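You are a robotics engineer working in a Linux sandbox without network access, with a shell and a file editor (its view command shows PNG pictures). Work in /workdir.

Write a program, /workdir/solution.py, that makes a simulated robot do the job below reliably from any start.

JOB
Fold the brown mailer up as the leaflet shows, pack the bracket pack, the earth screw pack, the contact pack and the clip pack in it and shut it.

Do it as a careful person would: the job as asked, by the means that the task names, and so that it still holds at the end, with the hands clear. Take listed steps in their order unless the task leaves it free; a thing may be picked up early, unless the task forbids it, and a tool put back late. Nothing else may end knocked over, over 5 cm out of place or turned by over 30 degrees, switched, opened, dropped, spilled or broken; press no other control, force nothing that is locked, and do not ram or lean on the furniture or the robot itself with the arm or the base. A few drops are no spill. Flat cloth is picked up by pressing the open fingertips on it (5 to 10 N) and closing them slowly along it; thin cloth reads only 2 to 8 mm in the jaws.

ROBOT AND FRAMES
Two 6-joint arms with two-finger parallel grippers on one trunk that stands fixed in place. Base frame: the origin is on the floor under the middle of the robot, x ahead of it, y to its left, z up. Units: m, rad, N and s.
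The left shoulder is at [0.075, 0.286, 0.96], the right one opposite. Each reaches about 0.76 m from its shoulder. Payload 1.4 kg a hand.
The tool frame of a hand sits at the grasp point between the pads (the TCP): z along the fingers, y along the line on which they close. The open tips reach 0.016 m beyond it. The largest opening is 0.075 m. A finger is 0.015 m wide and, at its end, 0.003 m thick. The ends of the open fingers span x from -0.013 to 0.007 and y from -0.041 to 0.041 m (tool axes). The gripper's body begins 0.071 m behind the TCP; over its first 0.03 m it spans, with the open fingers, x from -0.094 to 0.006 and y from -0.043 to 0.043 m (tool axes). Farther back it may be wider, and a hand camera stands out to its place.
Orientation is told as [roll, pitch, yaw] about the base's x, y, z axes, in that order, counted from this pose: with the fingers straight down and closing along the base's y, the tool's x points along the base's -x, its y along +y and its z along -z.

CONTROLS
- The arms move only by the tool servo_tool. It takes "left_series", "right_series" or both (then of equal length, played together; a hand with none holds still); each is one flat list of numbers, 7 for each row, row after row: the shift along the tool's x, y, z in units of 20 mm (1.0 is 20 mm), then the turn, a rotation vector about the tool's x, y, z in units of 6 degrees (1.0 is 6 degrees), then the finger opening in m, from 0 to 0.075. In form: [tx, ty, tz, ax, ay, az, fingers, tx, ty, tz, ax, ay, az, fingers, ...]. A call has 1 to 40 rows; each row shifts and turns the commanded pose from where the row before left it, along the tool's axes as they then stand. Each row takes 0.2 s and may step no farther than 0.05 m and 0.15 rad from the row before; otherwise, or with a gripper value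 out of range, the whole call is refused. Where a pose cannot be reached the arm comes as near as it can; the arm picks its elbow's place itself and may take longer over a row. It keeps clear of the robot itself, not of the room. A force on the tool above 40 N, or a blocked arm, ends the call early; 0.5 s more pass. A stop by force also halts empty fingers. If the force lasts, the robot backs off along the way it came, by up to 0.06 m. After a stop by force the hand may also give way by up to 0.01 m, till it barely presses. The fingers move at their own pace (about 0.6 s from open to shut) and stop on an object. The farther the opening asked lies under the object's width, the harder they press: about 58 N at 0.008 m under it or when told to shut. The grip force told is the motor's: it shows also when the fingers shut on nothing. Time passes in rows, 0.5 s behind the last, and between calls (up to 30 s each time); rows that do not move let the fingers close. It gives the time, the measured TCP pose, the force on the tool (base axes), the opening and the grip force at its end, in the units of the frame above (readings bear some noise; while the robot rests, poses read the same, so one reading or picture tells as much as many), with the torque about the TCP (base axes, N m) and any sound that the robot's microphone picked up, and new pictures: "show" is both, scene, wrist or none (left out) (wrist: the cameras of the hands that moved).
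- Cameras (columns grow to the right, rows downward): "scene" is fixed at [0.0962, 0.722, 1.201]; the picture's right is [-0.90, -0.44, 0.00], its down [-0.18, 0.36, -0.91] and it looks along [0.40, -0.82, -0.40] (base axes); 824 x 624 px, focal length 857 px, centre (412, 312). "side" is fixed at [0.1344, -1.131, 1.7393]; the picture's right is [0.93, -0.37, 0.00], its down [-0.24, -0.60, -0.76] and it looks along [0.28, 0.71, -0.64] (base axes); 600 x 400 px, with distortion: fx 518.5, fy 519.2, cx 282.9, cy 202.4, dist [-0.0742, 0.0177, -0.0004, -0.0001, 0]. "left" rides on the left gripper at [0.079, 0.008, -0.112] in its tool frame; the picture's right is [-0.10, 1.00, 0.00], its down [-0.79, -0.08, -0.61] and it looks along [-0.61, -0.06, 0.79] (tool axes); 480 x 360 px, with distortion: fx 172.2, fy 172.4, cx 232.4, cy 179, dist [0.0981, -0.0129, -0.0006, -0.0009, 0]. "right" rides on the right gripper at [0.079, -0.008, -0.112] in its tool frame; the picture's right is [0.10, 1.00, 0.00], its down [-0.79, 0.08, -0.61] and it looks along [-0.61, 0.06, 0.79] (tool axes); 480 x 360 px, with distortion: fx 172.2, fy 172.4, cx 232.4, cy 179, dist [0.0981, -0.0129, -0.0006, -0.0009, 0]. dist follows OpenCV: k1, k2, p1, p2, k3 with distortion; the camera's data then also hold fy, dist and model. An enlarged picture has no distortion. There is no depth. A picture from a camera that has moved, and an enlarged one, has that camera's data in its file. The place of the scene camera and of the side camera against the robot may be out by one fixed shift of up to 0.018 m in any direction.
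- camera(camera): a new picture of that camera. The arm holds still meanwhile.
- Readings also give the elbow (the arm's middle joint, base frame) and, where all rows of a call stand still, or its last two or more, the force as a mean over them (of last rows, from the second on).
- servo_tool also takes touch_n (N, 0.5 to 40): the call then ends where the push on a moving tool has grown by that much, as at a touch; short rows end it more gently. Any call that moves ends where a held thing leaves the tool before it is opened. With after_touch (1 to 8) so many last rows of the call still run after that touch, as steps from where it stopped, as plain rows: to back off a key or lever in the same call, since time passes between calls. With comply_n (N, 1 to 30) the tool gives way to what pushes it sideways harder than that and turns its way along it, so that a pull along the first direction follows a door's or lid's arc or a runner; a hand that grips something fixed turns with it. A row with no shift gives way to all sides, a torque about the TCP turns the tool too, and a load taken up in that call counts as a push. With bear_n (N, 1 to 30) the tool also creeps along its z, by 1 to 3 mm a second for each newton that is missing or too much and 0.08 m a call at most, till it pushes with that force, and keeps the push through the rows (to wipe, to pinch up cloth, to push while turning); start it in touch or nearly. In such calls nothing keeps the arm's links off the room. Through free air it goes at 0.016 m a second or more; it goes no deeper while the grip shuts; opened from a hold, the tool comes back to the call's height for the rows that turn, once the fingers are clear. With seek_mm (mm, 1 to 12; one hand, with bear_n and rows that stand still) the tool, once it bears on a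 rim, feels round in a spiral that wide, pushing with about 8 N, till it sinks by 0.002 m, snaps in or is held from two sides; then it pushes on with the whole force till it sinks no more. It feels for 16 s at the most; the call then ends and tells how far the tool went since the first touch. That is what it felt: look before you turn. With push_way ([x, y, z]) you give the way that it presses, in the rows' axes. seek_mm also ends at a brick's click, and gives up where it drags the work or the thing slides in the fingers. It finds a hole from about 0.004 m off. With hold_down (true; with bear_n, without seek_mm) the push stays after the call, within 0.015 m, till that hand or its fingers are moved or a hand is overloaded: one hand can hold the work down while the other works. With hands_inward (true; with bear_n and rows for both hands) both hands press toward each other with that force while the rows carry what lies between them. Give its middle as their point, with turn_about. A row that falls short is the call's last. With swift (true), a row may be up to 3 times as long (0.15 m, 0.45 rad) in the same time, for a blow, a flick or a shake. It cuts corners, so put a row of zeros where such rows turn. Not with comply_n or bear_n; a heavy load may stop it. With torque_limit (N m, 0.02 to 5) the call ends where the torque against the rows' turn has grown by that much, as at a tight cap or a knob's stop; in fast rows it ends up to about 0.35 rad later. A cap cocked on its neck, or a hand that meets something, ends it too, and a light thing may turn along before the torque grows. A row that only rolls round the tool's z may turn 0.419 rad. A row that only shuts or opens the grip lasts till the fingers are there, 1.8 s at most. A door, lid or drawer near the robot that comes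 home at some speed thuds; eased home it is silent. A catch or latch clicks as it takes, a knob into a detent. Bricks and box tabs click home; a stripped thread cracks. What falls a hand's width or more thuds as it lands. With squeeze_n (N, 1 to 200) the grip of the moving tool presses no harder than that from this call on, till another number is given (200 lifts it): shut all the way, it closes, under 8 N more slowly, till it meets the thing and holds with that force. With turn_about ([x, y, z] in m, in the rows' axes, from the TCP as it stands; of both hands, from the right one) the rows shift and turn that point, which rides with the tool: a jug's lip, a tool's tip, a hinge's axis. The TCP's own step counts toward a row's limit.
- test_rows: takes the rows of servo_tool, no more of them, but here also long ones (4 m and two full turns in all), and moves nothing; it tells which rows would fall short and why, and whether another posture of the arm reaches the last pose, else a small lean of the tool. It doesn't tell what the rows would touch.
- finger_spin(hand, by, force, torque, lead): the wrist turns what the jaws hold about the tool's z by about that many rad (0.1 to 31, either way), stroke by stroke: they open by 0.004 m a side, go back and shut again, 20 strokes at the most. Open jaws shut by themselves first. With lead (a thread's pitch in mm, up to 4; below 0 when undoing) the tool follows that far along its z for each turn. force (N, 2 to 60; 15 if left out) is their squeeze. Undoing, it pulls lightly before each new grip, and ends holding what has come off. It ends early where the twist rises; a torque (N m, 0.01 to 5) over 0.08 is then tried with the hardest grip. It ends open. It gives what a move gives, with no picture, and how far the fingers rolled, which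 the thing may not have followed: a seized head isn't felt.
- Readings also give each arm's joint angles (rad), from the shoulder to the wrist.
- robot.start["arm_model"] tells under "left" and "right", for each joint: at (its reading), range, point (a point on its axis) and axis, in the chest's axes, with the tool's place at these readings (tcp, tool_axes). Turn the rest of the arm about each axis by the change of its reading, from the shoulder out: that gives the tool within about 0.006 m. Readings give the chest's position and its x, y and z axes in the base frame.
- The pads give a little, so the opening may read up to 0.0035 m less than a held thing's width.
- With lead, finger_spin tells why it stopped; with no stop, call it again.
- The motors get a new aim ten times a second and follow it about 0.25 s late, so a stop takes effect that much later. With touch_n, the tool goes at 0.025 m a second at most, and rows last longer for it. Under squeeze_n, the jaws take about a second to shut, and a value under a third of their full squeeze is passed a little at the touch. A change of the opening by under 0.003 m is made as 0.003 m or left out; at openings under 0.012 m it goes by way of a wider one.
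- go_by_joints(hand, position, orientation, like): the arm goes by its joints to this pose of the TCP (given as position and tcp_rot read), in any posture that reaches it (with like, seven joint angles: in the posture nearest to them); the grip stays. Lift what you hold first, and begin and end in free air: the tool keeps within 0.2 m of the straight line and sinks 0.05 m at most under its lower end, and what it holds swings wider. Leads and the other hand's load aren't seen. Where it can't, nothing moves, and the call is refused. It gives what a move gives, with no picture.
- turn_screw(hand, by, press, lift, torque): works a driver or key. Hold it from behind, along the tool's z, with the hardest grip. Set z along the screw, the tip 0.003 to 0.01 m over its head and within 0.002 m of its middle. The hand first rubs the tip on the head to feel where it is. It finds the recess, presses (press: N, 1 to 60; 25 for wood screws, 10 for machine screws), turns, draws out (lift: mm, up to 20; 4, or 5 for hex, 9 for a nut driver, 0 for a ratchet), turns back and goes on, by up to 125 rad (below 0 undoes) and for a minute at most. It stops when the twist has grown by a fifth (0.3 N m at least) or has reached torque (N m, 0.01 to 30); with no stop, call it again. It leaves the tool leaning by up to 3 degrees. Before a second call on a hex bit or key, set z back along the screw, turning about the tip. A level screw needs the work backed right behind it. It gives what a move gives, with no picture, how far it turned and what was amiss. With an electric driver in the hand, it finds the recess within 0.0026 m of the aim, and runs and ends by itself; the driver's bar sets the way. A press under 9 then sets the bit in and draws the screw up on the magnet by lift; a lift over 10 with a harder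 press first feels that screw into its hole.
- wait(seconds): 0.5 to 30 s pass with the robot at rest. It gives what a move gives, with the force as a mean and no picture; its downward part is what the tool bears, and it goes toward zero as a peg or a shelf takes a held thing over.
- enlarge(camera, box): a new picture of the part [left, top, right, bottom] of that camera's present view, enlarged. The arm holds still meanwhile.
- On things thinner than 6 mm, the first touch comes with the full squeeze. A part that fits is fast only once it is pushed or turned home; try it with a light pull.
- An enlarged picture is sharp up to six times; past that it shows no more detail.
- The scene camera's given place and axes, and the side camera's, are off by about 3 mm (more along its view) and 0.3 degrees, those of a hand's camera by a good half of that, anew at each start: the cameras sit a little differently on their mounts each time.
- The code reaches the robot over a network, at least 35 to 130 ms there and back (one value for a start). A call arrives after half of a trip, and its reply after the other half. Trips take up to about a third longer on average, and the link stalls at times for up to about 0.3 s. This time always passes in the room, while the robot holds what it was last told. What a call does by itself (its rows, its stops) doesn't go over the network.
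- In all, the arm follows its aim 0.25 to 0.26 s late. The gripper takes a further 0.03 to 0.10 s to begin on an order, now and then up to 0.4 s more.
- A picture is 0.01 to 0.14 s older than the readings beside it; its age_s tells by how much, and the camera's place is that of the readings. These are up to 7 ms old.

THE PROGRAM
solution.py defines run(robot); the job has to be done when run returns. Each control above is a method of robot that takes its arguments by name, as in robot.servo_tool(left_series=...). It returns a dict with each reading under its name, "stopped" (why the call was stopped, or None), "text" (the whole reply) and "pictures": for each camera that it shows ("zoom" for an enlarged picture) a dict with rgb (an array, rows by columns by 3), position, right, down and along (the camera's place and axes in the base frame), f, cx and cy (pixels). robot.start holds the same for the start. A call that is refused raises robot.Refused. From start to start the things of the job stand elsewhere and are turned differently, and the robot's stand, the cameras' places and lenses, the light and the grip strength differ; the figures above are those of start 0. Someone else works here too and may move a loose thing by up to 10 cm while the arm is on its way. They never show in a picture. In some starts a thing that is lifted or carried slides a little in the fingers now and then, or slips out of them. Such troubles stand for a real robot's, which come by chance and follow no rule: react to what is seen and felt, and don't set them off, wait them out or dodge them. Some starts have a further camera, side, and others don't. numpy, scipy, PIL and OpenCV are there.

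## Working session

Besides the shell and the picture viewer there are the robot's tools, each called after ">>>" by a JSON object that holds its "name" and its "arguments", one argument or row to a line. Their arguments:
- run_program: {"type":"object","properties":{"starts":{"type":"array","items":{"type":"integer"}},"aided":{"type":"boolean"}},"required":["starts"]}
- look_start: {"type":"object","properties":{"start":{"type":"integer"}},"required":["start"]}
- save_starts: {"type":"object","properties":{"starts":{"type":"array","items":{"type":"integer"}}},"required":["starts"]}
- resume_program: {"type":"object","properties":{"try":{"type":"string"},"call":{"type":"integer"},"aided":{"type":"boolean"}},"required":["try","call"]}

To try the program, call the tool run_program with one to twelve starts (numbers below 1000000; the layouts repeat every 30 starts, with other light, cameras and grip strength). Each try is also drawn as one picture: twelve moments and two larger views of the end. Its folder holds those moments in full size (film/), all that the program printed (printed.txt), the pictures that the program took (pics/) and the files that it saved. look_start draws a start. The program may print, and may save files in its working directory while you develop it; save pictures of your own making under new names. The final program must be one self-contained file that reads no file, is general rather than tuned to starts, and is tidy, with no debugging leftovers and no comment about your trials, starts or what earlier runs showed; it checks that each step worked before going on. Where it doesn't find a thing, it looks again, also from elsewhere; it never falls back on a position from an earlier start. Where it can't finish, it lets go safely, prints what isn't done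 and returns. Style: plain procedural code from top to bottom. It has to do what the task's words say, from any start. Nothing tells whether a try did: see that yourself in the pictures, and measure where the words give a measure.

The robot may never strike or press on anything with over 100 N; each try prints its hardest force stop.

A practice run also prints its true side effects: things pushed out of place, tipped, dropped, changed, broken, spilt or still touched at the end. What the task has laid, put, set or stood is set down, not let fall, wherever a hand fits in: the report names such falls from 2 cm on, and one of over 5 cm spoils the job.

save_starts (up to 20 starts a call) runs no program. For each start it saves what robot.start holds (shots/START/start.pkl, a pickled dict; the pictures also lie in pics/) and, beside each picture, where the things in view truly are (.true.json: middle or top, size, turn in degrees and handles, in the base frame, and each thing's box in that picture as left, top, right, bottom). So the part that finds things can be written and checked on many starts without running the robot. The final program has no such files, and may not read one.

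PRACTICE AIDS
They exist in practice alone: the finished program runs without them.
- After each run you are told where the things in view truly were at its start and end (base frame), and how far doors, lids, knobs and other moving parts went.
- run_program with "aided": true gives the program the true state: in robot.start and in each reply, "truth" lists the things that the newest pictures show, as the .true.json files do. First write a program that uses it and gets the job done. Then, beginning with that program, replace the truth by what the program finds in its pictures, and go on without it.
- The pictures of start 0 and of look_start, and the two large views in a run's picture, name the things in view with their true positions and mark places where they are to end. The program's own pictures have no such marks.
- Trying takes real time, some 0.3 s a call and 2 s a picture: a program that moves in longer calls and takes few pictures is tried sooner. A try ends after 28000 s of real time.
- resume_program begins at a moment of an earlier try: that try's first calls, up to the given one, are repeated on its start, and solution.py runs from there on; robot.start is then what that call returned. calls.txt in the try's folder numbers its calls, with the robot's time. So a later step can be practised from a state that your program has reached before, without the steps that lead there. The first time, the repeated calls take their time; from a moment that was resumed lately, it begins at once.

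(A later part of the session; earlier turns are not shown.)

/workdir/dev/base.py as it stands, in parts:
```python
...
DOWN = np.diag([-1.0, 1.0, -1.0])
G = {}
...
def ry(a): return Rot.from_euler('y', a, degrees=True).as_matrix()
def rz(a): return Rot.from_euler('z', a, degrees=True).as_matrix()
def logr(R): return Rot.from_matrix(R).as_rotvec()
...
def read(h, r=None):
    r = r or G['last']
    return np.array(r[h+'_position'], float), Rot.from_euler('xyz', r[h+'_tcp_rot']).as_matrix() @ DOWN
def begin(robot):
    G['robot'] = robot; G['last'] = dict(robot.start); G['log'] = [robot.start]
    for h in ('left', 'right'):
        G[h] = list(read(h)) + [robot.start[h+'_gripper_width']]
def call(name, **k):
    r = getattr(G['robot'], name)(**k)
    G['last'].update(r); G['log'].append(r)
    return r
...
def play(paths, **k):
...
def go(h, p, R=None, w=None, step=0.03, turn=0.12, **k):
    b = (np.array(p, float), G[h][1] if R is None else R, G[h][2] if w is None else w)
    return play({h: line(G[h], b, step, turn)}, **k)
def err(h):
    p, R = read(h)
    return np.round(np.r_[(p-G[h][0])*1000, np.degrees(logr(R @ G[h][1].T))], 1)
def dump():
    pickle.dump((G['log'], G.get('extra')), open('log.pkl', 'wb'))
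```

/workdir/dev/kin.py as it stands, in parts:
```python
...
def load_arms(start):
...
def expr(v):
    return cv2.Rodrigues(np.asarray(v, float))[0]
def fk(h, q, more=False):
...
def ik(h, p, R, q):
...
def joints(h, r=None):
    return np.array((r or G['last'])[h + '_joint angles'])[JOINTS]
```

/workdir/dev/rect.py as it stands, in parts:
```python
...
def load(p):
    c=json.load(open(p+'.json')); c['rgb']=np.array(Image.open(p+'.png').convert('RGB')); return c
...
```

View /tmp/l.png

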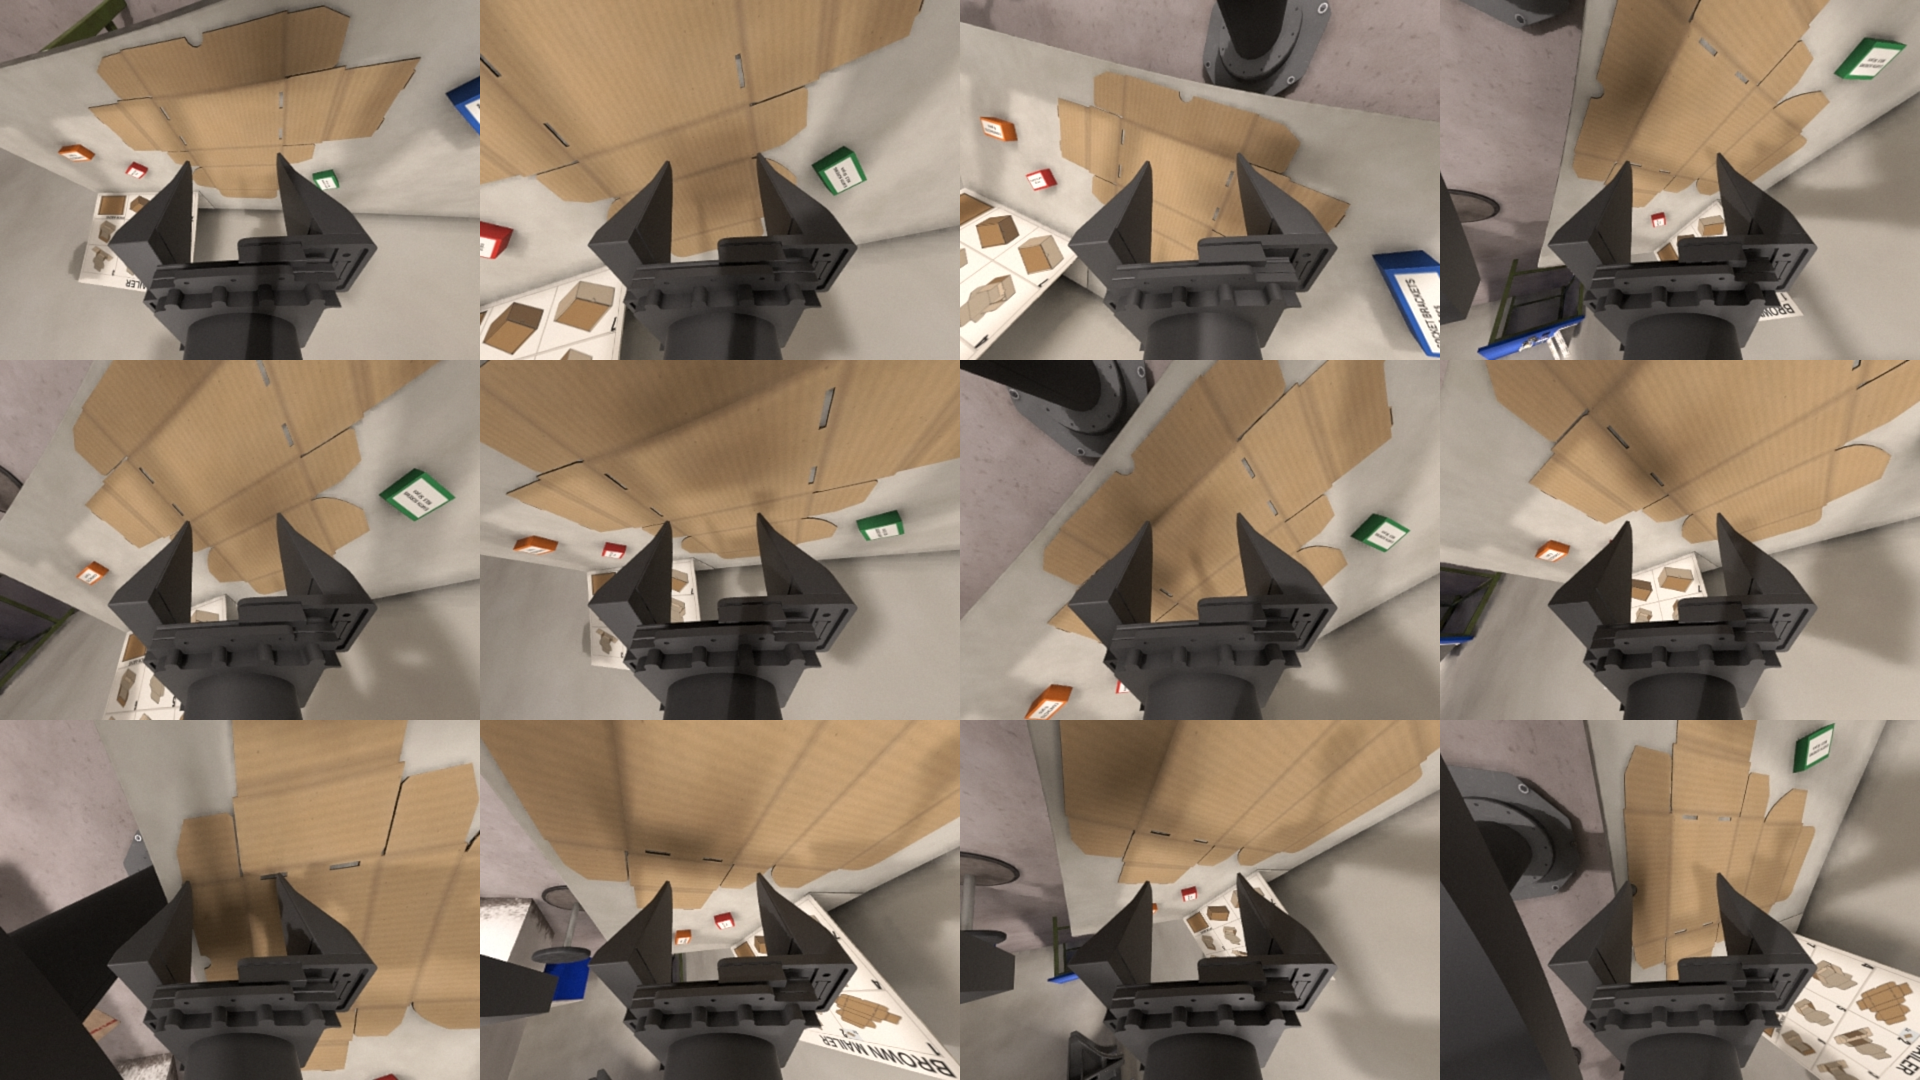

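```bash
cd /workdir; cat > dev/vis0.py <<'E'
TABLE = 0.740
HALF = [(-124.6, 0), (-124.6, 100), (-122.8, 100), (-121, 134), (-107.5, 156.8), (-69, 156.8), (-65.5, 153), (-63.5, 153), (-63.5, 166.3), (-59.5, 166.3), (-56, 233.5),
        (56, 233.5), (59.5, 166.3), (63.5, 166.3), (63.5, 153), (65.5, 153), (69, 156.8), (107.5, 156.8), (121, 134), (122.8, 100), (127, 96), (131, 106), (141, 120), (158, 133.5), (180, 146),
        (220.5, 146), (238.5, 93), (245, 92.3), (245, 87), (282, 87), (293, 84), (301, 76), (304, 65), (304, 0)]
FLAT = np.array(HALF + [(x, -y) for x, y in HALF[::-1]]) / 1000
def cam_pose(pic):
    u, _, v = np.linalg.svd(np.array([pic['right'], pic['down'], pic['along']]).T)
    return np.array(pic['position'], float), u @ v
def pixels(pic, P):
    z = np.maximum(P[..., 2], 1e-3)
    x, y = P[..., 0] / z, P[..., 1] / z
    if pic.get('dist') is not None:
        k1, k2, p1, p2, k3 = pic['dist']
        r = x * x + y * y; s = np.minimum(r, 3.5); g = 1 + k1 * s + k2 * s * s + k3 * s ** 3
        x, y = x * g + 2 * p1 * x * y + p2 * (s + 2 * x * x), y * g + p1 * (s + 2 * y * y) + 2 * p2 * x * y
    return np.stack([pic['f'] * x + pic['cx'] - OFF, pic.get('fy', pic['f']) * y + pic['cy'] - OFF], -1)
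OFF = 0.5
def sample(img, uv):
    uv = uv.astype(np.float32)
    sh = uv.shape[:-1]; uv = uv.reshape(-1, sh[-1], 2)
    return cv2.remap(img, uv[..., 0], uv[..., 1], cv2.INTER_LINEAR, borderValue=(np.nan,)*3).reshape(sh + img.shape[2:])
def balanced(pic):
    im = pic['rgb'].astype(np.float32)
    f = im[::3, ::3].reshape(-1, 3); s = f.sum(1) + 1
    warm = (f[:, 0] - f[:, 2]) / s
    ok = (s > np.percentile(s, 55)) & (f.max(1) < 250)
    lo = np.percentile(warm[ok], 8)
    ok &= (warm < lo + 0.04)
    return im / np.median(f[ok], 0)
def along(poly, gap):
    P, T = [], []
    for a, b in zip(poly, np.roll(poly, -1, 0)):
        n = np.linalg.norm(b - a)
        if n > 0.008:
            k = max(1, int((n - 0.004) / gap))
            for s in (np.arange(k) + 0.5) / k * (n - 0.004) + 0.002:
                P.append(a + (b - a) * s / n); T.append((b - a) / n)
    return np.array(P), np.array(T)
def fit_flat(pic, B, dbg=None, coarse=True):
    """true camera pose given blank pose B=(p,R)"""
    im = balanced(pic); lum = im.mean(2); c = im[..., 0] - im[..., 2]
    soft = np.where(lum < 0.33, 0, np.clip((c / (lum + .05) - 0.2) / 0.1, -1, 1)).astype(np.float32)
    p, R = cam_pose(pic)
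    W = lambda xy, z=0.003: np.c_[xy, np.full(len(xy), z)] @ B[1].T + B[0]
    if coarse:
        g = np.mgrid[-.16:.34:.012, -.27:.27:.012].reshape(2, -1).T
        d = np.array([cv2.pointPolygonTest(FLAT.astype(np.float32), tuple(map(float, x)), True) for x in g])
        k = np.abs(d) < 0.04; g = W(g[k]); lab = np.sign(d[k])
        for st, n in ((2, 4), (0.7, 2)):
            c3 = np.radians(np.mgrid[-n:n+1, -n:n+1, -n:n+1].reshape(3, -1).T * st)
            Rs = R @ Rot.from_rotvec(c3).as_matrix()
            sc = np.nan_to_num(sample(soft, pixels(pic, (g - p) @ Rs))) @ lab
            R = Rs[np.argmax(sc)]
    P, T = along(FLAT, 0.003); N = np.c_[-T[:, 1], T[:, 0]]
    Pw, Tw, Nw = W(P), W(P + T * 1e-3), W(P + N * 1e-3)
    k = pic['f'] / 172 if pic['f']<400 else 1
    for rng in (10, 6, 4, 3, 3):
        uv = pixels(pic, (Pw - p) @ R); t = pixels(pic, (Tw - p) @ R) - uv; o = pixels(pic, (Nw - p) @ R) - uv
        n = np.c_[-t[:, 1], t[:, 0]]; n /= np.linalg.norm(n, axis=1)[:, None] + 1e-9; n *= np.sign((n * o).sum(1))[:, None]
        s = np.arange(-rng - 3, rng + 3.1, 0.5)
        pr = sample(c, uv[:, None] + s[None, :, None] * n[:, None]); L = sample(lum, uv[:, None] + s[None, :, None] * n[:, None])
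        gr = np.nan_to_num(pr[:, :-4] - pr[:, 4:]); gr[:, :4] = 0; gr[:, -4:] = 0
        j = gr.argmax(1); i = np.arange(len(j)); j = np.clip(j, 4, gr.shape[1] - 5)
        wv = np.maximum(gr[i[:, None], j[:, None] + np.arange(-3, 4)] - 0.3 * gr[i, j][:, None], 0) + 1e-9
        off = s[j + 2] + (wv * np.arange(-3, 4)).sum(1) / wv.sum(1) * 0.5
        far = sample(lum, (uv + (off + 8)[:, None] * n)[None])[0]
        ok = (gr[i, j] > 0.08) & (far > 0.4) & np.isfinite(pr).all(1) & (((Pw - p) @ R)[:, 2] > 0.03)
        tgt = uv + off[:, None] * n
        for _ in range(4):
            f = lambda x: ((pixels(pic, (Pw[ok] - p - x[:3]) @ (R @ expr(x[3:]))) - tgt[ok]) * n[ok]).sum(1)
            r = f(np.zeros(6)); J = np.array([(f(e * 1e-5) - r) / 1e-5 for e in np.eye(6)]).T
            w = 1 / (1 + (r / (rng / 5)) ** 2) ** 2
            H = J.T @ (J * w[:, None]) + np.eye(6) * 1e3
            x = -np.linalg.solve(H, J.T @ (w * r)); p = p + x[:3]; R = R @ expr(x[3:])
    if dbg is not None: dbg.update(uv=uv, ok=ok, r=r, P=P, N=N, scale=(n*o).sum(1))
    return p, R, np.median(np.abs(r)), ok.sum(), H
def blank_truth(r):
    T = {t['name']: t for t in r['truth']}
    m = T['brown mailer']; a = np.radians(m['yaw'] + 90)
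    A, Bv = [], []
    for n, xy in dict([('left inner wall', (0, 204.1)), ('right inner wall', (0, -204.1)), ('left wall top', (0, 169.8)), ('right wall top', (0, -169.8))]).items():
        t = T.get('brown mailer ' + n)
        if t and abs(t['now']) < 1 and abs(T.get('brown mailer '+n.split()[0]+' outer wall',{'now':9})['now'])<1: A.append(xy); Bv.append(t['centre'][:2])
    A = np.array(A)
    if len(A) and np.ptp(A[:, 1]) > 300:
        d = (np.array(Bv) - np.mean(Bv, 0)).T @ (A[:, 1] - A[:, 1].mean()); a = np.arctan2(d[1], d[0]) - np.pi / 2
    return np.array([*m['centre'][:2], TABLE]), rz(np.degrees(a))
E
cat > /tmp/t.py <<'E'
for f in ('base','kin','vis0'): exec(open(f'dev/{f}.py').read())
log,ex=pickle.load(open('runs/005_start20/log.pkl','rb'))
load_arms(log[0]); B=blank_truth(log[0]); print(B)
ims=[]; D=[]; res={}
for i,_,_ in ex:
    r=log[i]; pic=r['pictures']['left']; d={}
    p,R,e,n,H=fit_flat(pic,B,d); p0,R0=cam_pose(pic); t0,T0=read('left',r)
    dR=R@R0.T; t=p+dR@(t0-p0)
    print(i,n,round(e,2),np.round((t-t0)*1000,1),np.round(np.degrees(logr(dR)),1),np.round(joints('left',r),2), np.round(np.sqrt(np.diag(np.linalg.inv(H)))[:3]*1000,1))
    D.append((i,t,dR@T0,H))
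    im=pic['rgb'].copy()
    for u in d['uv'][d['ok']]: im[int(round(u[1])),int(round(u[0]))]=(255,0,0)
    ims.append(im)
    for k,rr,s in zip(np.where(d['ok'])[0],d['r'],d['scale'][d['ok']]):
        if abs(rr)<2.5: res.setdefault(k,[]).append(-rr/s)
pickle.dump(D,open('/tmp/D.pkl','wb'))
cv2.imwrite('/tmp/l.png',np.vstack([np.hstack(ims[i*3:i*3+3]) for i in range(2)])[...,::-1])
P=d['P']*1000
for a,b in zip(HALF,HALF[1:]):
    a=np.array(a);b=np.array(b);L=np.linalg.norm(b-a);t=(b-a)/L
    o=[]
    for sg in (1,-1):
        Q=P*[1,sg]-a; k=np.where((np.abs(Q@[-t[1],t[0]])<.01)&(Q@t>0)&(Q@t<L))[0]
        for kk in (k[Q[k]@t<L/2],k[Q[k]@t>=L/2]):
            v=sum((res.get(j,[]) for j in kk),[]); o.append(np.median(v) if v else np.nan)
    if L>8: print(a,b,np.round(o,1))
E
python3 /tmp/t.py
```

```text
(array([0.391, 0.021, 0.74 ]), array([[ 0.9988,  0.0483,  0.    ],
       [-0.0483,  0.9988, -0.    ],
       [-0.    ,  0.    ,  1.    ]]))
21 400 0.11 [-2.8  5.4 -4.5] [ 2.1  1.  -0.3] [0.67 0.02 2.12 0.56 1.58 0.52] [0.3 0.8 0.6]
22 148 0.07 [-9.2  3.7 -9.1] [ 2.2  2.  -0.4] [0.51 1.25 0.45 1.41 1.62 0.27] [0.5 1.  0.4]
23 259 0.17 [-3.3  0.   1.1] [ 1.9  0.6 -0.8] [0.35 0.51 1.8  0.91 1.08 0.61] [1.  1.3 1. ]
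24 317 0.11 [-0.8  6.4 -2.9] [2.1 0.8 0.1] [ 0.88  0.27  1.96  0.56  1.77 -0.1 ] [0.4 1.  0.7]
25 295 0.16 [ 0.7  2.2 -1.5] [ 1.6  0.  -0.8] [0.55 1.05 0.62 1.47 1.43 0.01] [0.6 1.  0.4]
26 281 0.1 [-2.   6.5 -5.9] [ 2.4  1.4 -0.4] [0.74 0.42 2.06 0.12 1.71 0.39] [0.6 1.1 0.4]
27 271 0.12 [2.9 3.7 0.6] [ 1.3 -0.2 -0.2] [0.82 0.86 1.29 1.14 1.72 0.19] [0.3 0.7 0.3]
28 276 0.12 [ 0.1  8.8 -5.2] [ 2.6  0.5 -0.4] [0.82 0.66 1.43 0.66 1.66 0.26] [0.5 0.9 0.5]
29 180 0.19 [2.5 5.4 3. ] [ 1.8  0.7 -0.1] [ 0.81  0.65  1.89  0.73  1.76 -0.84] [0.4 0.3 0.4]
30 212 0.11 [ 2.4 12.3 -2.7] [ 2.6  0.4 -0.5] [ 0.81  0.64  1.65  0.36  1.49 -0.38] [1.5 1.  1.2]
31 275 0.12 [ 1.4  7.7 -6.5] [ 2.5  0.4 -0.4] [ 0.94  0.33  2.1   0.03  1.72 -0.12] [0.8 1.5 1.2]
32 285 0.11 [4.9 5.1 0.4] [ 1.7 -0.3 -0. ] [ 1.15  0.4   1.96  0.76  2.09 -0.26] [0.3 0.8 0.7]
33 317 0.1 [1.2 2.7 0.7] [ 2.1 -0.3 -0.8] [0.96 0.51 1.61 0.98 2.06 0.1 ] [0.5 1.2 0.7]
34 355 0.18 [-2.3  4.  -2.2] [ 2.1  0.4 -0.9] [0.68 0.5  1.67 0.89 1.56 0.98] [0.3 0.7 0.3]
35 289 0.15 [-2.5 10.8 -7.2] [ 2.7  1.2 -0.3] [0.86 1.14 0.44 1.49 1.68 0.31] [0.6 1.1 0.5]
36 247 0.11 [ 0.5  2.1 -4.4] [ 2.   0.9 -0.9] [0.78 0.01 2.29 0.57 2.26 1.28] [0.5 1.1 1.7]
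37 213 0.09 [4.7 4.5 3. ] [ 1.3 -0.2 -0. ] [ 0.81  1.    1.    1.3   1.69 -0.3 ] [0.6 0.7 0.5]
38 377 0.1 [ 3.3  4.8 -3.1] [ 2.   0.2 -0.6] [1.03 0.48 1.7  0.96 2.1  1.36] [0.2 0.8 0.5]
39 240 0.11 [5.4 8.7 1.1] [ 2.1 -0.2  0. ] [ 1.09  0.48  2.07  0.51  1.87 -0.01] [0.4 0.6 1.3]
40 141 0.06 [ 0.4  5.  -3.2] [ 2.   0.4 -1. ] [0.72 0.24 2.53 0.16 1.51 1.24] [2.5 2.6 1.4]
41 293 0.21 [-0.1  5.1 -2.2] [2.  0.1 0.3] [0.71 0.5  1.68 0.62 1.44 0.28] [0.6 1.2 0.5]
42 304 0.09 [ 5.1  4.7 -6.5] [ 2.5  0.1 -0.7] [ 1.11 -0.01  2.66 -0.1   2.24  1.83] [0.3 1.6 0.7]
43 323 0.12 [ 4.   3.4 -4.8] [ 1.8 -0.1 -0.4] [ 0.96 -0.13  2.56  0.38  2.13  1.64] [0.4 1.6 1. ]
44 295 0.11 [-0.1  0.2 -4.1] [ 1.9  0.7 -0.1] [ 0.51 -0.07  2.7   0.01  1.67  1.56] [0.2 1.6 1. ]
45 257 0.09 [ 2.2  3.1 -2.4] [1.2 0.  0.1] [0.94 0.5  1.53 1.09 2.32 0.78] [0.6 2.7 0.7]
46 270 0.11 [ 2.   7.9 -2.8] [2.7 0.1 0.3] [ 1.08  0.4   1.89  0.45  2.34 -0.22] [0.6 1.6 0.7]
[-124.6    0. ] [-124.6  100. ] [-0.  0. -0. -0.]
[-122.8  100. ] [-121  134] [-0.3 -0.5 -0.3 -0.6]
[-121  134] [-107.5  156.8] [-1.4 -1.1 -1.4 -1.1]
[-107.5  156.8] [-69.  156.8] [-0.  -0.  -0.1 -0. ]
[-63.5 153. ] [-63.5 166.3] [-0.3  0.3 -0.6 -0.3]
[-59.5 166.3] [-56.  233.5] [0.3 0.4 0.  0.2]
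[-56.  233.5] [ 56.  233.5] [0.1 0.7 0.6 0.7]
[ 56.  233.5] [ 59.5 166.3] [ 0.3  0.  -0.1 -0.2]
[ 63.5 166.3] [ 63.5 153. ] [-0.  -0.  -0.2 -0.2]
[ 69.  156.8] [107.5 156.8] [0.1 0.1 0.4 0.3]
[107.5 156.8] [121 134] [-0.2 -0.6 -0.2 -0.5]
[121 134] [122.8 100. ] [ 0.1 -0.1 -0.  -0.3]
[127  96] [131 106] [-0.9 -0.2 -1.2 -0.7]
[131 106] [141 120] [0.6 0.7 0.1 0.3]
[141 120] [158.  133.5] [0.6 0.6 0.5 0.3]
[158.  133.5] [180 146] [0.7 0.6 0.6 0.6]
[180 146] [220.5 146. ] [-0.1 -0.1  0.1 -0. ]
[220.5 146. ] [238.5  93. ] [0.2 0.3 0.  0.2]
[245  87] [282  87] [0.2 0.2 0.6 0.6]
[282  87] [293  84] [0.1 0.2 0.6 0.5]
[293  84] [301  76] [0.1 0.1 0.2 0.2]
[301  76] [304  65] [ 0.3  0.  -0.   0.3]
[304  65] [304   0] [-0.2 -0.3 -0.3 -0.1]
```

```bash
cd /workdir; cat > /tmp/t.py <<'E'
for f in ('base','kin','vis0'): exec(open(f'dev/{f}.py').read())
log,ex=pickle.load(open('runs/005_start20/log.pkl','rb'))
load_arms(log[0]); D=pickle.load(open('/tmp/D.pkl','rb'))
for i,t,R,H in D:
    r=log[i]; q=joints('left',r); q1,_=ik('left',*read('left',r),q); ARM['left']['range']=np.array([[-9,9]]*6)
    q2,e=ik('left',t,R,q); p,_,J,pt=fk('left',q,True)
    tau=J.T@np.r_[r['left_contact_force'],r['left_wrist_torque']]
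    com=p-0.1*R[:,2]-0.04*R[:,0]
    g=[np.cross(com-pt[k],[0,0,-1])@J[3:,k] for k in range(6)]
    print(np.round(np.degrees(q2-q1),1),np.round(np.degrees(q-joints('left',log[i-1]))).astype(int),np.round(tau,1),np.round(np.array(g)*100).astype(int))
E
python3 /tmp/t.py
```

```text
[ 0.   0.8 -0.4  1.7  0.8 -0.7] [ 12 -41  48 -31   1   4] [-0.3 -0.4 -1.4 -0.9  0.  -0. ] [ 0 30 30  6  0  0]
[0.5 1.1 0.4 1.3 0.9 0.1] [ -9  71 -96  49   2 -15] [ 0.6  1.3  1.9  2.  -0.3 -0. ] [ 0 51 25  0  0  0]
[ 0.9  0.2 -1.   1.9  1.6  0.1] [ -9 -43  77 -29 -31  20] [-0.7  0.  -1.5 -1.2  0.3  0.1] [ 0 34 21 -1  4  0]
[-0.2  0.9 -0.6  1.8  0.7 -0.4] [ 30 -14   9 -20  40 -41] [ 0.3 -0.6 -2.1 -1.4 -0.2  0. ] [ 0 35 28  5 -1  0]
[ 0.3  1.9 -3.4  2.4  1.4 -0.6] [-19  45 -76  52 -19   6] [ 0.2  1.7  2.4  2.2  0.2 -0.1] [ 0 48 25  0  1  0]
[-0.2  1.1 -1.1  2.6  0.4 -1. ] [ 11 -36  82 -78  16  22] [ 0.   0.2 -1.4 -1.  -0.1 -0. ] [ 0 38 27  8 -1  0]
[-0.2  0.7 -1.1  1.2  1.1 -0.2] [  5  25 -44  59   1 -11] [-0.4  1.3  2.6  1.8 -0.1  0. ] [ 0 41 21 -2 -1  0]
[-0.3  0.9 -0.7  2.   1.1 -1.1] [  0 -11   8 -28  -3   4] [-0.1 -0.8 -2.4 -1.8  0.1  0. ] [ 0 46 30  6  0  0]
[-0.6  0.7 -1.4  2.4  0.8 -0.5] [  0  -1  26   4   6 -63] [ 0.6 -0.1 -1.3 -1.  -0.4 -0.1] [ 0 33 17 -2 -1  0]
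[-0.8  0.4 -0.7  2.6  0.8 -1.9] [  0   0 -14 -21 -16  26] [-0.3  0.3  1.5  1.2  0.2 -0. ] [ 0 45 29  7  1  0]
[-0.5  0.9 -0.4  1.6  0.3 -1.5] [  8 -18  26 -19  13  15] [ 0.2 -0.5 -1.6 -0.9 -0.1 -0.1] [ 0 38 29  9 -1  0]
[-0.7  0.6 -0.3  0.7  1.  -0.9] [12  4 -8 42 21 -8] [-1.2  0.6  1.8  1.   0.2  0.1] [ 0 32 22  0 -3  0]
[ 0.2  0.8 -0.7  1.1  1.4 -0.7] [-11   6 -20  13  -1  21] [-0.4  0.4  1.7  1.3  0.1 -0. ] [ 0 37 24  0 -3  0]
[ 0.4  0.8 -0.9  1.7  1.4 -0.6] [-16   0   4  -6 -29  50] [-0.1 -0.7 -2.  -1.4  0.   0.2] [ 0 38 25  1  1  0]
[-0.3  0.1  1.8  0.8  0.8 -0.6] [ 10  36 -71  34   7 -39] [-0.3  1.1  1.9  2.1 -0.  -0.1] [ 0 50 26  1  0  0]
[-0.1  1.4 -0.4  0.1  0.5 -1.5] [ -5 -64 106 -53  33  56] [ 0.8 -0.2 -1.4 -0.9 -0.4  0.1] [ 0 26 26  4 -4  0]
[-0.4  0.9 -2.1  1.9  1.1 -0.3] [  2  57 -74  42 -32 -90] [-0.5  1.1  2.4  2.1  0.1  0.2] [ 0 45 22 -2 -1  0]
[-0.4  1.1 -0.7  0.8  0.8 -1.1] [ 13 -30  40 -19  23  95] [ 0.2 -0.2 -1.4 -1.2 -0.1  0.2] [ 0 36 24  0 -3  0]
[-0.9  0.4 -0.5  1.5  1.1 -1.1] [  4   0  21 -26 -13 -79] [-0.3 -0.8 -0.4  0.2  0.3 -0.1] [ 0 32 20  1 -2  0]
[-0.1  1.  -1.   1.7  1.1 -1.4] [-22 -14  27 -20 -21  72] [ 0.1 -0.1 -1.2 -0.8  0.1  0.1] [ 0 24 18  3  1  0]
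[ 0.1  0.5 -0.7  1.6  1.5 -0.1] [  0  15 -49  26  -3 -55] [ 0.1  0.5  1.7  1.2  0.  -0. ] [ 0 41 28  5  1  0]
[-1.4  1.5 -0.2 -0.9 -0.3 -3. ] [ 23 -29  56 -41  45  89] [ 0.1 -0.1 -1.  -0.5 -0.2  0.1] [ 0 24 24  7 -3  0]
[-0.6  1.6 -0.2 -0.8  0.8 -1.6] [ -9  -7  -6  27  -6 -11] [ 0.3  0.8  1.   0.2 -0.3  0. ] [ 0 22 25  5 -3  0]
[ 0.9  1.4 -1.2  1.3  1.5  0.1] [-25   3   8 -21 -26  -5] [ 0.6 -0.6 -0.5 -0.1 -0.4  0.1] [ 0 22 24  7  0  0]
[-0.3  0.8 -0.2  0.3  0.7 -0.2] [ 25  33 -67  62  37 -45] [-1.   0.3  1.6  1.1  0.  -0.1] [ 0 37 25  0 -4  0]
[-0.5  0.8 -0.1  1.1  1.  -0.8] [  8  -6  21 -37   1 -58] [ 0.5  0.1 -1.5 -1.  -0.3  0.1] [ 0 37 27  5 -4  0]
```

```bash
cd /workdir; cat > dev/e2.py <<'E'
def run(robot):
    begin(robot); load_arms(robot.start)
    go('right',[0.25,-0.5,1.0],DOWN)
    h='left'
    for P in ([.36,.1,.87],[.5,0.0,.83],[.28,.25,.85]):
        R=ry(-15)@rz(-30)@DOWN
        go(h,P,R)
        q0,e=ik(h,np.array(P),R,joints(h)); print('q0',q0,e)
        q=q0
        for sg in ([1,1,1,1,1,1],[-1,-1,-1,-1,-1,-1],[1,-1,1,-1,1,-1],[-1,1,-1,1,-1,1]):
            qs=q0-np.array(sg)*0.12
            path=[(*fk(h,q+(qs-q)*i/4),0.075) for i in range(1,5)]+[(*fk(h,qs+(q0-qs)*i/5),0.075) for i in range(1,6)]
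            r=play({h:path}); q=q0
            a=q0-joints(h); call('wait',seconds=0.5); b=q0-joints(h);r=call('wait',seconds=3)
            print(sg,np.round(a*1000),np.round(b*1000),np.round((q0-joints(h))*1000),r[h+'_contact_force'],r[h+'_wrist_torque'])
    go(h,[.39,.02,.80],rz(-30)@DOWN,0.0)
    r=go(h,[.39,.02,.72],step=0.005,touch_n=5); print(r['text'])
    for i in range(2):
        r=go(h,G[h][0]); print(r[h+'_position'],r[h+'_contact_force'])
    for i in range(8):
        r=go(h,G[h][0]+[0,0,-.004]); print(G[h][0],r[h+'_position'],r[h+'_tcp_rot'],r[h+'_contact_force'])
    r=go(h,G[h][0]+[0,0,.1]); print(err(h))
    dump()
E
cat dev/base.py dev/kin.py dev/e2.py > solution.py
```

```text
(no output)
```

>>> {"name": "run_program", "arguments": {
  "starts": [20,21]
}}

```text
start 20: the program ran to its end; ended at 109 s after 53 calls; force stops 0; side effects: none; picture: runs/006_start20/film.png
truly, at the start (base frame, m): brown mailer middle [0.391, 0.021, 0.741], turned -93.0 degrees; bracket pack middle [0.426, 0.355, 0.752], turned -137.0 degrees; brown mailer inside top [0.395, 0.021, 0.743], turned -93.0 degrees; earth screw pack middle [0.582, 0.207, 0.749], turned -159.0 degrees; contact pack middle [0.422, -0.367, 0.75], turned -88.0 degrees; clip pack middle [0.504, -0.269, 0.749], turned 121.0 degrees; brown mailer left front ear middle [0.306, 0.153, 0.741], turned to -0.0 degrees (shut 90.0, open 0.0); brown mailer front wall middle [0.298, 0.026, 0.741], turned to 0.0 degrees (shut 90.0, open 0.0); brown mailer left outer wall middle [0.398, 0.156, 0.741], turned to 0.0 degrees (shut 90.0, open 0.0); brown mailer right front ear middle [0.293, -0.101, 0.741], turned to -0.0 degrees (shut 90.0, open 0.0); brown mailer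 left wall top middle [0.399, 0.191, 0.741], turned to 0.0 degrees (shut 90.0, open 0.0); brown mailer right outer wall middle [0.384, -0.113, 0.741], turned to 0.0 degrees (shut 90.0, open 0.0); brown mailer right wall top middle [0.383, -0.148, 0.741], turned to 0.0 degrees (shut 90.0, open 0.0); brown mailer left inner wall middle [0.401, 0.225, 0.741], turned to 0.0 degrees (shut 90.0, open 0.0); brown mailer right inner wall middle [0.381, -0.182, 0.741], turned to 0.0 degrees (shut 90.0, open 0.0); brown mailer left back ear middle [0.489, 0.144, 0.741], turned to 0.0 degrees (shut 90.0, open 0.0)
truly, at the end (base frame, m): brown mailer middle [0.406, -0.004, 0.742], turned -88.0 degrees; bracket pack middle [0.426, 0.355, 0.752], turned -137.0 degrees; brown mailer inside top [0.41, -0.004, 0.743], turned -88.0 degrees; earth screw pack middle [0.582, 0.207, 0.749], turned -159.0 degrees; contact pack middle [0.422, -0.367, 0.75], turned -88.0 degrees; clip pack middle [0.504, -0.269, 0.749], turned 121.0 degrees; brown mailer left front ear middle [0.311, 0.12, 0.742], turned to -0.0 degrees (shut 90.0, open 0.0); brown mailer left outer wall middle [0.403, 0.131, 0.742], turned to 0.0 degrees (shut 90.0, open 0.0); brown mailer left wall top middle [0.402, 0.165, 0.742], turned to -0.0 degrees (shut 90.0, open 0.0); brown mailer front wall middle [0.314, -0.007, 0.742], turned to -0.0 degrees (shut 90.0, open 0.0); brown mailer left inner wall middle [0.401, 0.2, 0.742], turned to -0.0 degrees (shut 90.0, open 0.0); brown mailer left back ear middle [0.494, 0.125, 0.742], turned to 0.0 degrees (shut 90.0, open 0.0); brown mailer back wall middle [0.499, -0.002, 0.742], turned to -0.0 degrees (shut 90.0, open 0.0); brown mailer right front ear middle [0.318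, -0.134, 0.742], turned to 0.0 degrees (shut 90.0, open 0.0); brown mailer right outer wall middle [0.41, -0.139, 0.742], turned to -0.0 degrees (shut 90.0, open 0.0); brown mailer left lid wing middle [0.588, 0.116, 0.742], turned to 0.0 degrees (shut 90.0, open 0.0)
truly, parts that move: brown mailer left front ear turns from 90 (shut) to 0 (open) degrees: -0 at the start, -0 to -0 on the way, -0 at the end; brown mailer front wall turns from 90 (shut) to 0 (open) degrees: 0 at the start, 0 to 0 on the way, -0 at the end; brown mailer left outer wall turns from 90 (shut) to 0 (open) degrees: 0 at the start, 0 to 0 on the way, 0 at the end; brown mailer right front ear turns from 90 (shut) to 0 (open) degrees: -0 at the start, -0 to -0 on the way, 0 at the end; brown mailer left wall top turns from 90 (shut) to 0 (open) degrees: 0 at the start, 0 to 0 on the way, -0 at the end; brown mailer right outer wall turns from 90 (shut) to 0 (open) degrees: 0 at the start, 0 to 0 on the way, -0 at the end; brown mailer right wall top turns from 90 (shut) to 0 (open) degrees: 0 at the start, 0 to 0 on the way, -0 at the end; brown mailer left inner wall turns from 90 (shut) to 0 (open) degrees: 0 at the start, 0 to 0 on the way, -0 at the end
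 13.] [ 6. 14. 10. 22. 19. 13.] [0.6, 1.4, 1.2] [-0.05, -0.03, -0.06]
[-1, -1, -1, -1, -1, -1] [-83. -72. -79. -67. -69. -80.] [-83. -72. -79. -67. -70. -82.] [-83. -72. -79. -67. -72. -82.] [0.3, 1.5, 1.4] [-0.09, -0.02, -0.03]
[1, -1, 1, -1, 1, -1] [ -80. -107.  -72. -116.  -63. -110.] [ -82. -107.  -74. -114.  -67. -106.] [ -82. -107.  -74. -114.  -67. -106.] [3.1, -0.5, -0.1] [-0.05, 0.11, 0.01]
[-1, 1, -1, 1, -1, 1] [-76. -86. -97. -74. -97. -83.] [-75. -86. -97. -78. -91. -87.] [-75. -89. -93. -80. -91. -89.] [-4.8, 1.0, 0.2] [0.01, -0.11, -0.06]
STOPPED stopped in row 5 (left hand): the force on the tool changed by as much as was asked; the commanded pose now lies on the row's line, as far along as the tool got
t: 98.9
left_position: [0.2988, 0.102, 0.7586]
left_tcp_rot: [0.148, 0.452, -0.482]
left_contact_force: [0.4, -0.8, 3.5]
left_wrist_torque: [-0.02, -0.1, -0.09]
left_gripper_width: 0.0
left_grasp_force: 37.2
left_joint angles: [0.695, 1.044, 0.0, 1.354, 1.216, 1.625, 0.19]
left_elbow: [0.2508, 0.141, 1.0931]
right_position: [0.2497, -0.5021, 1.0]
right_tcp_rot: [-0.016, -0.007, -0.009]
right_contact_force: [1.0, -0.7, 0.3]
right_wrist_torque: [0.01, -0.01, -0.02]
right_gripper_width: 0.075
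right_grasp_force: 0.1
right_joint angles: [-0.71, 0.129, 0.0, 1.607, 1.389, 1.578, -0.702]
right_elbow: [0.1011, -0.3351, 1.222]
left joints allow a turn about the tool's z of: [2.269, -1.92]
chest position: [-0.0, -0.0, 0.9599]
chest axes: [[1.0, 0.0, 0.0], [0.0, 1.0, 0.0001], [0.0, -0.0001, 1.0]]
stopped in row 5 (left hand): the force on the tool changed by as much as was asked; the commanded pose now lies on the row's line, as far along as the tool got
[0.2988, 0.102, 0.7587] [0.9, 0.0, 3.0]
[0.2988, 0.102, 0.7587] [0.3, 0.3, 1.9]
[0.2988 0.102  0.7546] [0.2987, 0.102, 0.7585] [0.15, 0.453, -0.483] [0.1, 2.0, 3.5]
[0.2988 0.102  0.7506] [0.2986, 0.102, 0.7583] [0.15, 0.453, -0.483] [-1.1, 2.0, 3.1]
[0.2988 0.102  0.7466] [0.2987, 0.1019, 0.7581] [0.15, 0.453, -0.483] [-1.6, 1.8, 4.6]
[0.2988 0.102  0.7426] [0.2988, 0.1021, 0.7578] [0.15, 0.453, -0.482] [-2.2, 1.9, 6.1]
[0.2988 0.102  0.7386] [0.2986, 0.1017, 0.7576] [0.15, 0.453, -0.482] [-1.2, 3.0, 7.1]
[0.2988 0.102  0.7346] [0.2988, 0.1019, 0.7572] [0.15, 0.456, -0.482] [-4.0, 3.1, 10.0]
[0.2988 0.102  0.7306] [0.2987, 0.1017, 0.7569] [0.15, 0.457, -0.482] [-2.5, 2.8, 11.5]
[0.2988 0.102  0.7266] [0.2996, 0.1018, 0.7563] [0.152, 0.461, -0.482] [-2.1, 3.0, 12.5]
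[  0.    0.8 -18.2  -0.   -0.2  -0.1]

start 21: the program ran to its end; ended at 102 s after 53 calls; force stops 0; side effects: none; picture: runs/006_start21/film.png
truly, at the start (base frame, m): brown mailer middle [0.419, 0.014, 0.741], turned -87.0 degrees; bracket pack middle [0.417, 0.472, 0.752], turned 6.0 degrees; brown mailer inside top [0.423, 0.015, 0.743], turned -87.0 degrees; earth screw pack middle [0.489, 0.319, 0.749], turned 88.0 degrees; contact pack middle [0.318, -0.231, 0.75], turned 158.0 degrees; clip pack middle [0.319, -0.321, 0.749], turned -91.0 degrees; brown mailer right front ear middle [0.334, -0.118, 0.741], turned to -0.0 degrees (shut 90.0, open 0.0); brown mailer right outer wall middle [0.426, -0.12, 0.741], turned to 0.0 degrees (shut 90.0, open 0.0); brown mailer left front ear middle [0.321, 0.137, 0.741], turned to -0.0 degrees (shut 90.0, open 0.0); brown mailer front wall middle [0.326, 0.01, 0.741], turned to 0.0 degrees (shut 90.0, open 0.0); brown mailer right wall top middle [0.428, -0.155, 0.741], turned to 0.0 degrees (shut 90.0, open 0.0); brown mailer right inner wall middle [0.429, -0.19, 0.741], turned to 0.0 degrees (shut 90.0, open 0.0); brown mailer left outer wall middle [0.412, 0.149, 0.741], turned to 0.0 degrees (shut 90.0, open 0.0); brown mailer left wall top middle [0.41, 0.184, 0.741], turned to 0.0 degrees (shut 90.0, open 0.0); brown mailer left inner wall middle [0.409, 0.218, 0.741], turned to 0.0 degrees (shut 90.0, open 0.0); brown mailer right back ear middle [0.517, -0.108, 0.741], turned to 0.0 degrees (shut 90.0, open 0.0)
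truly, at the end (base frame, m): brown mailer middle [0.421, 0.007, 0.742], turned -86.0 degrees; bracket pack middle [0.417, 0.472, 0.752], turned 6.0 degrees; brown mailer inside top [0.425, 0.007, 0.743], turned -86.0 degrees; earth screw pack middle [0.489, 0.319, 0.749], turned 88.0 degrees; contact pack middle [0.318, -0.231, 0.75], turned 158.0 degrees; clip pack middle [0.319, -0.321, 0.749], turned -91.0 degrees; brown mailer left front ear middle [0.32, 0.127, 0.742], turned to 0.0 degrees (shut 90.0, open 0.0); brown mailer front wall middle [0.329, 0.0, 0.742], turned to -0.0 degrees (shut 90.0, open 0.0); brown mailer left outer wall middle [0.411, 0.141, 0.742], turned to 0.0 degrees (shut 90.0, open 0.0); brown mailer left wall top middle [0.408, 0.176, 0.742], turned to 0.0 degrees (shut 90.0, open 0.0); brown mailer left inner wall middle [0.405, 0.21, 0.742], turned to 0.0 degrees (shut 90.0, open 0.0); brown mailer left back ear middle [0.503, 0.141, 0.742], turned to 0.0 degrees (shut 90.0, open 0.0); brown mailer back wall middle [0.514, 0.014, 0.742], turned to 0.0 degrees (shut 90.0, open 0.0); brown mailer right front ear middle [0.339, -0.127, 0.742], turned to 0.0 degrees (shut 90.0, open 0.0); brown mailer right outer wall middle [0.431, -0.128, 0.742], turned to -0.0 degrees (shut 90.0, open 0.0); brown mailer right wall top middle [0.434, -0.162, 0.741], turned to 0.0 degrees (shut 90.0, open 0.0)
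truly, parts that move: brown mailer right front ear turns from 90 (shut) to 0 (open) degrees: -0 at the start, -0 to -0 on the way, 0 at the end; brown mailer right outer wall turns from 90 (shut) to 0 (open) degrees: 0 at the start, 0 to 0 on the way, -0 at the end; brown mailer left front ear turns from 90 (shut) to 0 (open) degrees: -0 at the start, -0 to -0 on the way, 0 at the end; brown mailer front wall turns from 90 (shut) to 0 (open) degrees: 0 at the start, 0 to 0 on the way, -0 at the end; brown mailer right wall top turns from 90 (shut) to 0 (open) degrees: 0 at the start, 0 to 0 on the way, 0 at the end; brown mailer right inner wall turns from 90 (shut) to 0 (open) degrees: 0 at the start, 0 to 0 on the way, 0 at the end; brown mailer left outer wall turns from 90 (shut) to 0 (open) degrees: 0 at the start, 0 to 0 on the way, 0 at the end; brown mailer left wall top turns from 90 (shut) to 0 (open) degrees: 0 at the start, 0 to 0 on the way, 0 at the end
.2, 1.6] [-0.06, -0.06, -0.05]
[-1, -1, -1, -1, -1, -1] [-107.  -44.  -51. -101.  -71. -100.] [-107.  -44.  -51. -101.  -73. -100.] [-107.  -44.  -51. -101.  -73. -100.] [0.1, 1.1, 1.6] [-0.09, -0.06, -0.06]
[1, -1, 1, -1, 1, -1] [ -93.  -72.  -36. -163.  -61. -144.] [ -93.  -72.  -36. -162.  -64. -142.] [ -93.  -72.  -37. -162.  -64. -142.] [2.3, -1.6, -0.5] [-0.04, 0.09, 0.08]
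[-1, 1, -1, 1, -1, 1] [ -93.  -72.  -37. -162.  -64. -142.] [ -95.  -72.  -37. -162.  -64. -142.] [ -95.  -72.  -37. -162.  -66. -140.] [3.3, -1.5, -1.2] [-0.01, 0.1, 0.03]
STOPPED stopped in row 4 (left hand): the force on the tool changed by as much as was asked; the commanded pose now lies on the row's line, as far along as the tool got
t: 92.9
left_position: [0.3177, 0.0821, 0.7614]
left_tcp_rot: [0.122, 0.347, -0.492]
left_contact_force: [0.5, -1.9, 3.4]
left_wrist_torque: [0.04, -0.07, -0.06]
left_gripper_width: 0.0
left_grasp_force: 38.4
left_joint angles: [0.7, 1.023, 0.0, 1.314, 1.169, 1.62, 0.197]
left_elbow: [0.248, 0.1419, 1.097]
right_position: [0.2527, -0.5013, 1.0007]
right_tcp_rot: [-0.016, -0.014, -0.003]
right_contact_force: [0.3, 0.2, -0.3]
right_wrist_torque: [0.01, 0.0, 0.02]
right_gripper_width: 0.075
right_grasp_force: 0.0
right_joint angles: [-0.703, 0.131, 0.0, 1.602, 1.388, 1.574, -0.7]
right_elbow: [0.101, -0.335, 1.2219]
left joints allow a turn about the tool's z of: [2.269, -1.92]
chest position: [-0.0, -0.0002, 0.96]
chest axes: [[1.0, 0.0, 0.0], [0.0, 1.0, 0.0001], [0.0, -0.0001, 1.0]]
stopped in row 4 (left hand): the force on the tool changed by as much as was asked; the commanded pose now lies on the row's line, as far along as the tool got
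[0.3178, 0.0822, 0.7615] [0.5, 0.2, 3.0]
[0.3178, 0.0822, 0.7616] [1.2, 0.4, 2.7]
[0.3177 0.0821 0.7574] [0.3177, 0.0821, 0.7614] [0.122, 0.347, -0.492] [-0.6, 1.7, 2.7]
[0.3177 0.0821 0.7534] [0.3176, 0.0821, 0.7612] [0.122, 0.347, -0.492] [-1.4, 2.2, 3.7]
[0.3177 0.0821 0.7494] [0.3176, 0.0821, 0.761] [0.122, 0.347, -0.492] [-2.3, 2.3, 3.8]
[0.3177 0.0821 0.7454] [0.3176, 0.0818, 0.7608] [0.122, 0.347, -0.492] [-2.6, 2.6, 4.3]
[0.3177 0.0821 0.7414] [0.3176, 0.0817, 0.7604] [0.122, 0.347, -0.492] [-2.8, 2.0, 5.8]
[0.3177 0.0821 0.7374] [0.3179, 0.0819, 0.76] [0.122, 0.347, -0.491] [-3.8, 3.5, 8.5]
[0.3177 0.0821 0.7334] [0.3181, 0.0815, 0.7596] [0.122, 0.349, -0.492] [-3.7, 3.8, 10.0]
[0.3177 0.0821 0.7294] [0.3185, 0.0812, 0.7591] [0.124, 0.351, -0.49] [-3.5, 3.3, 11.2]
[  0.3   0.7 -17.5  -0.   -0.1   0. ]
```

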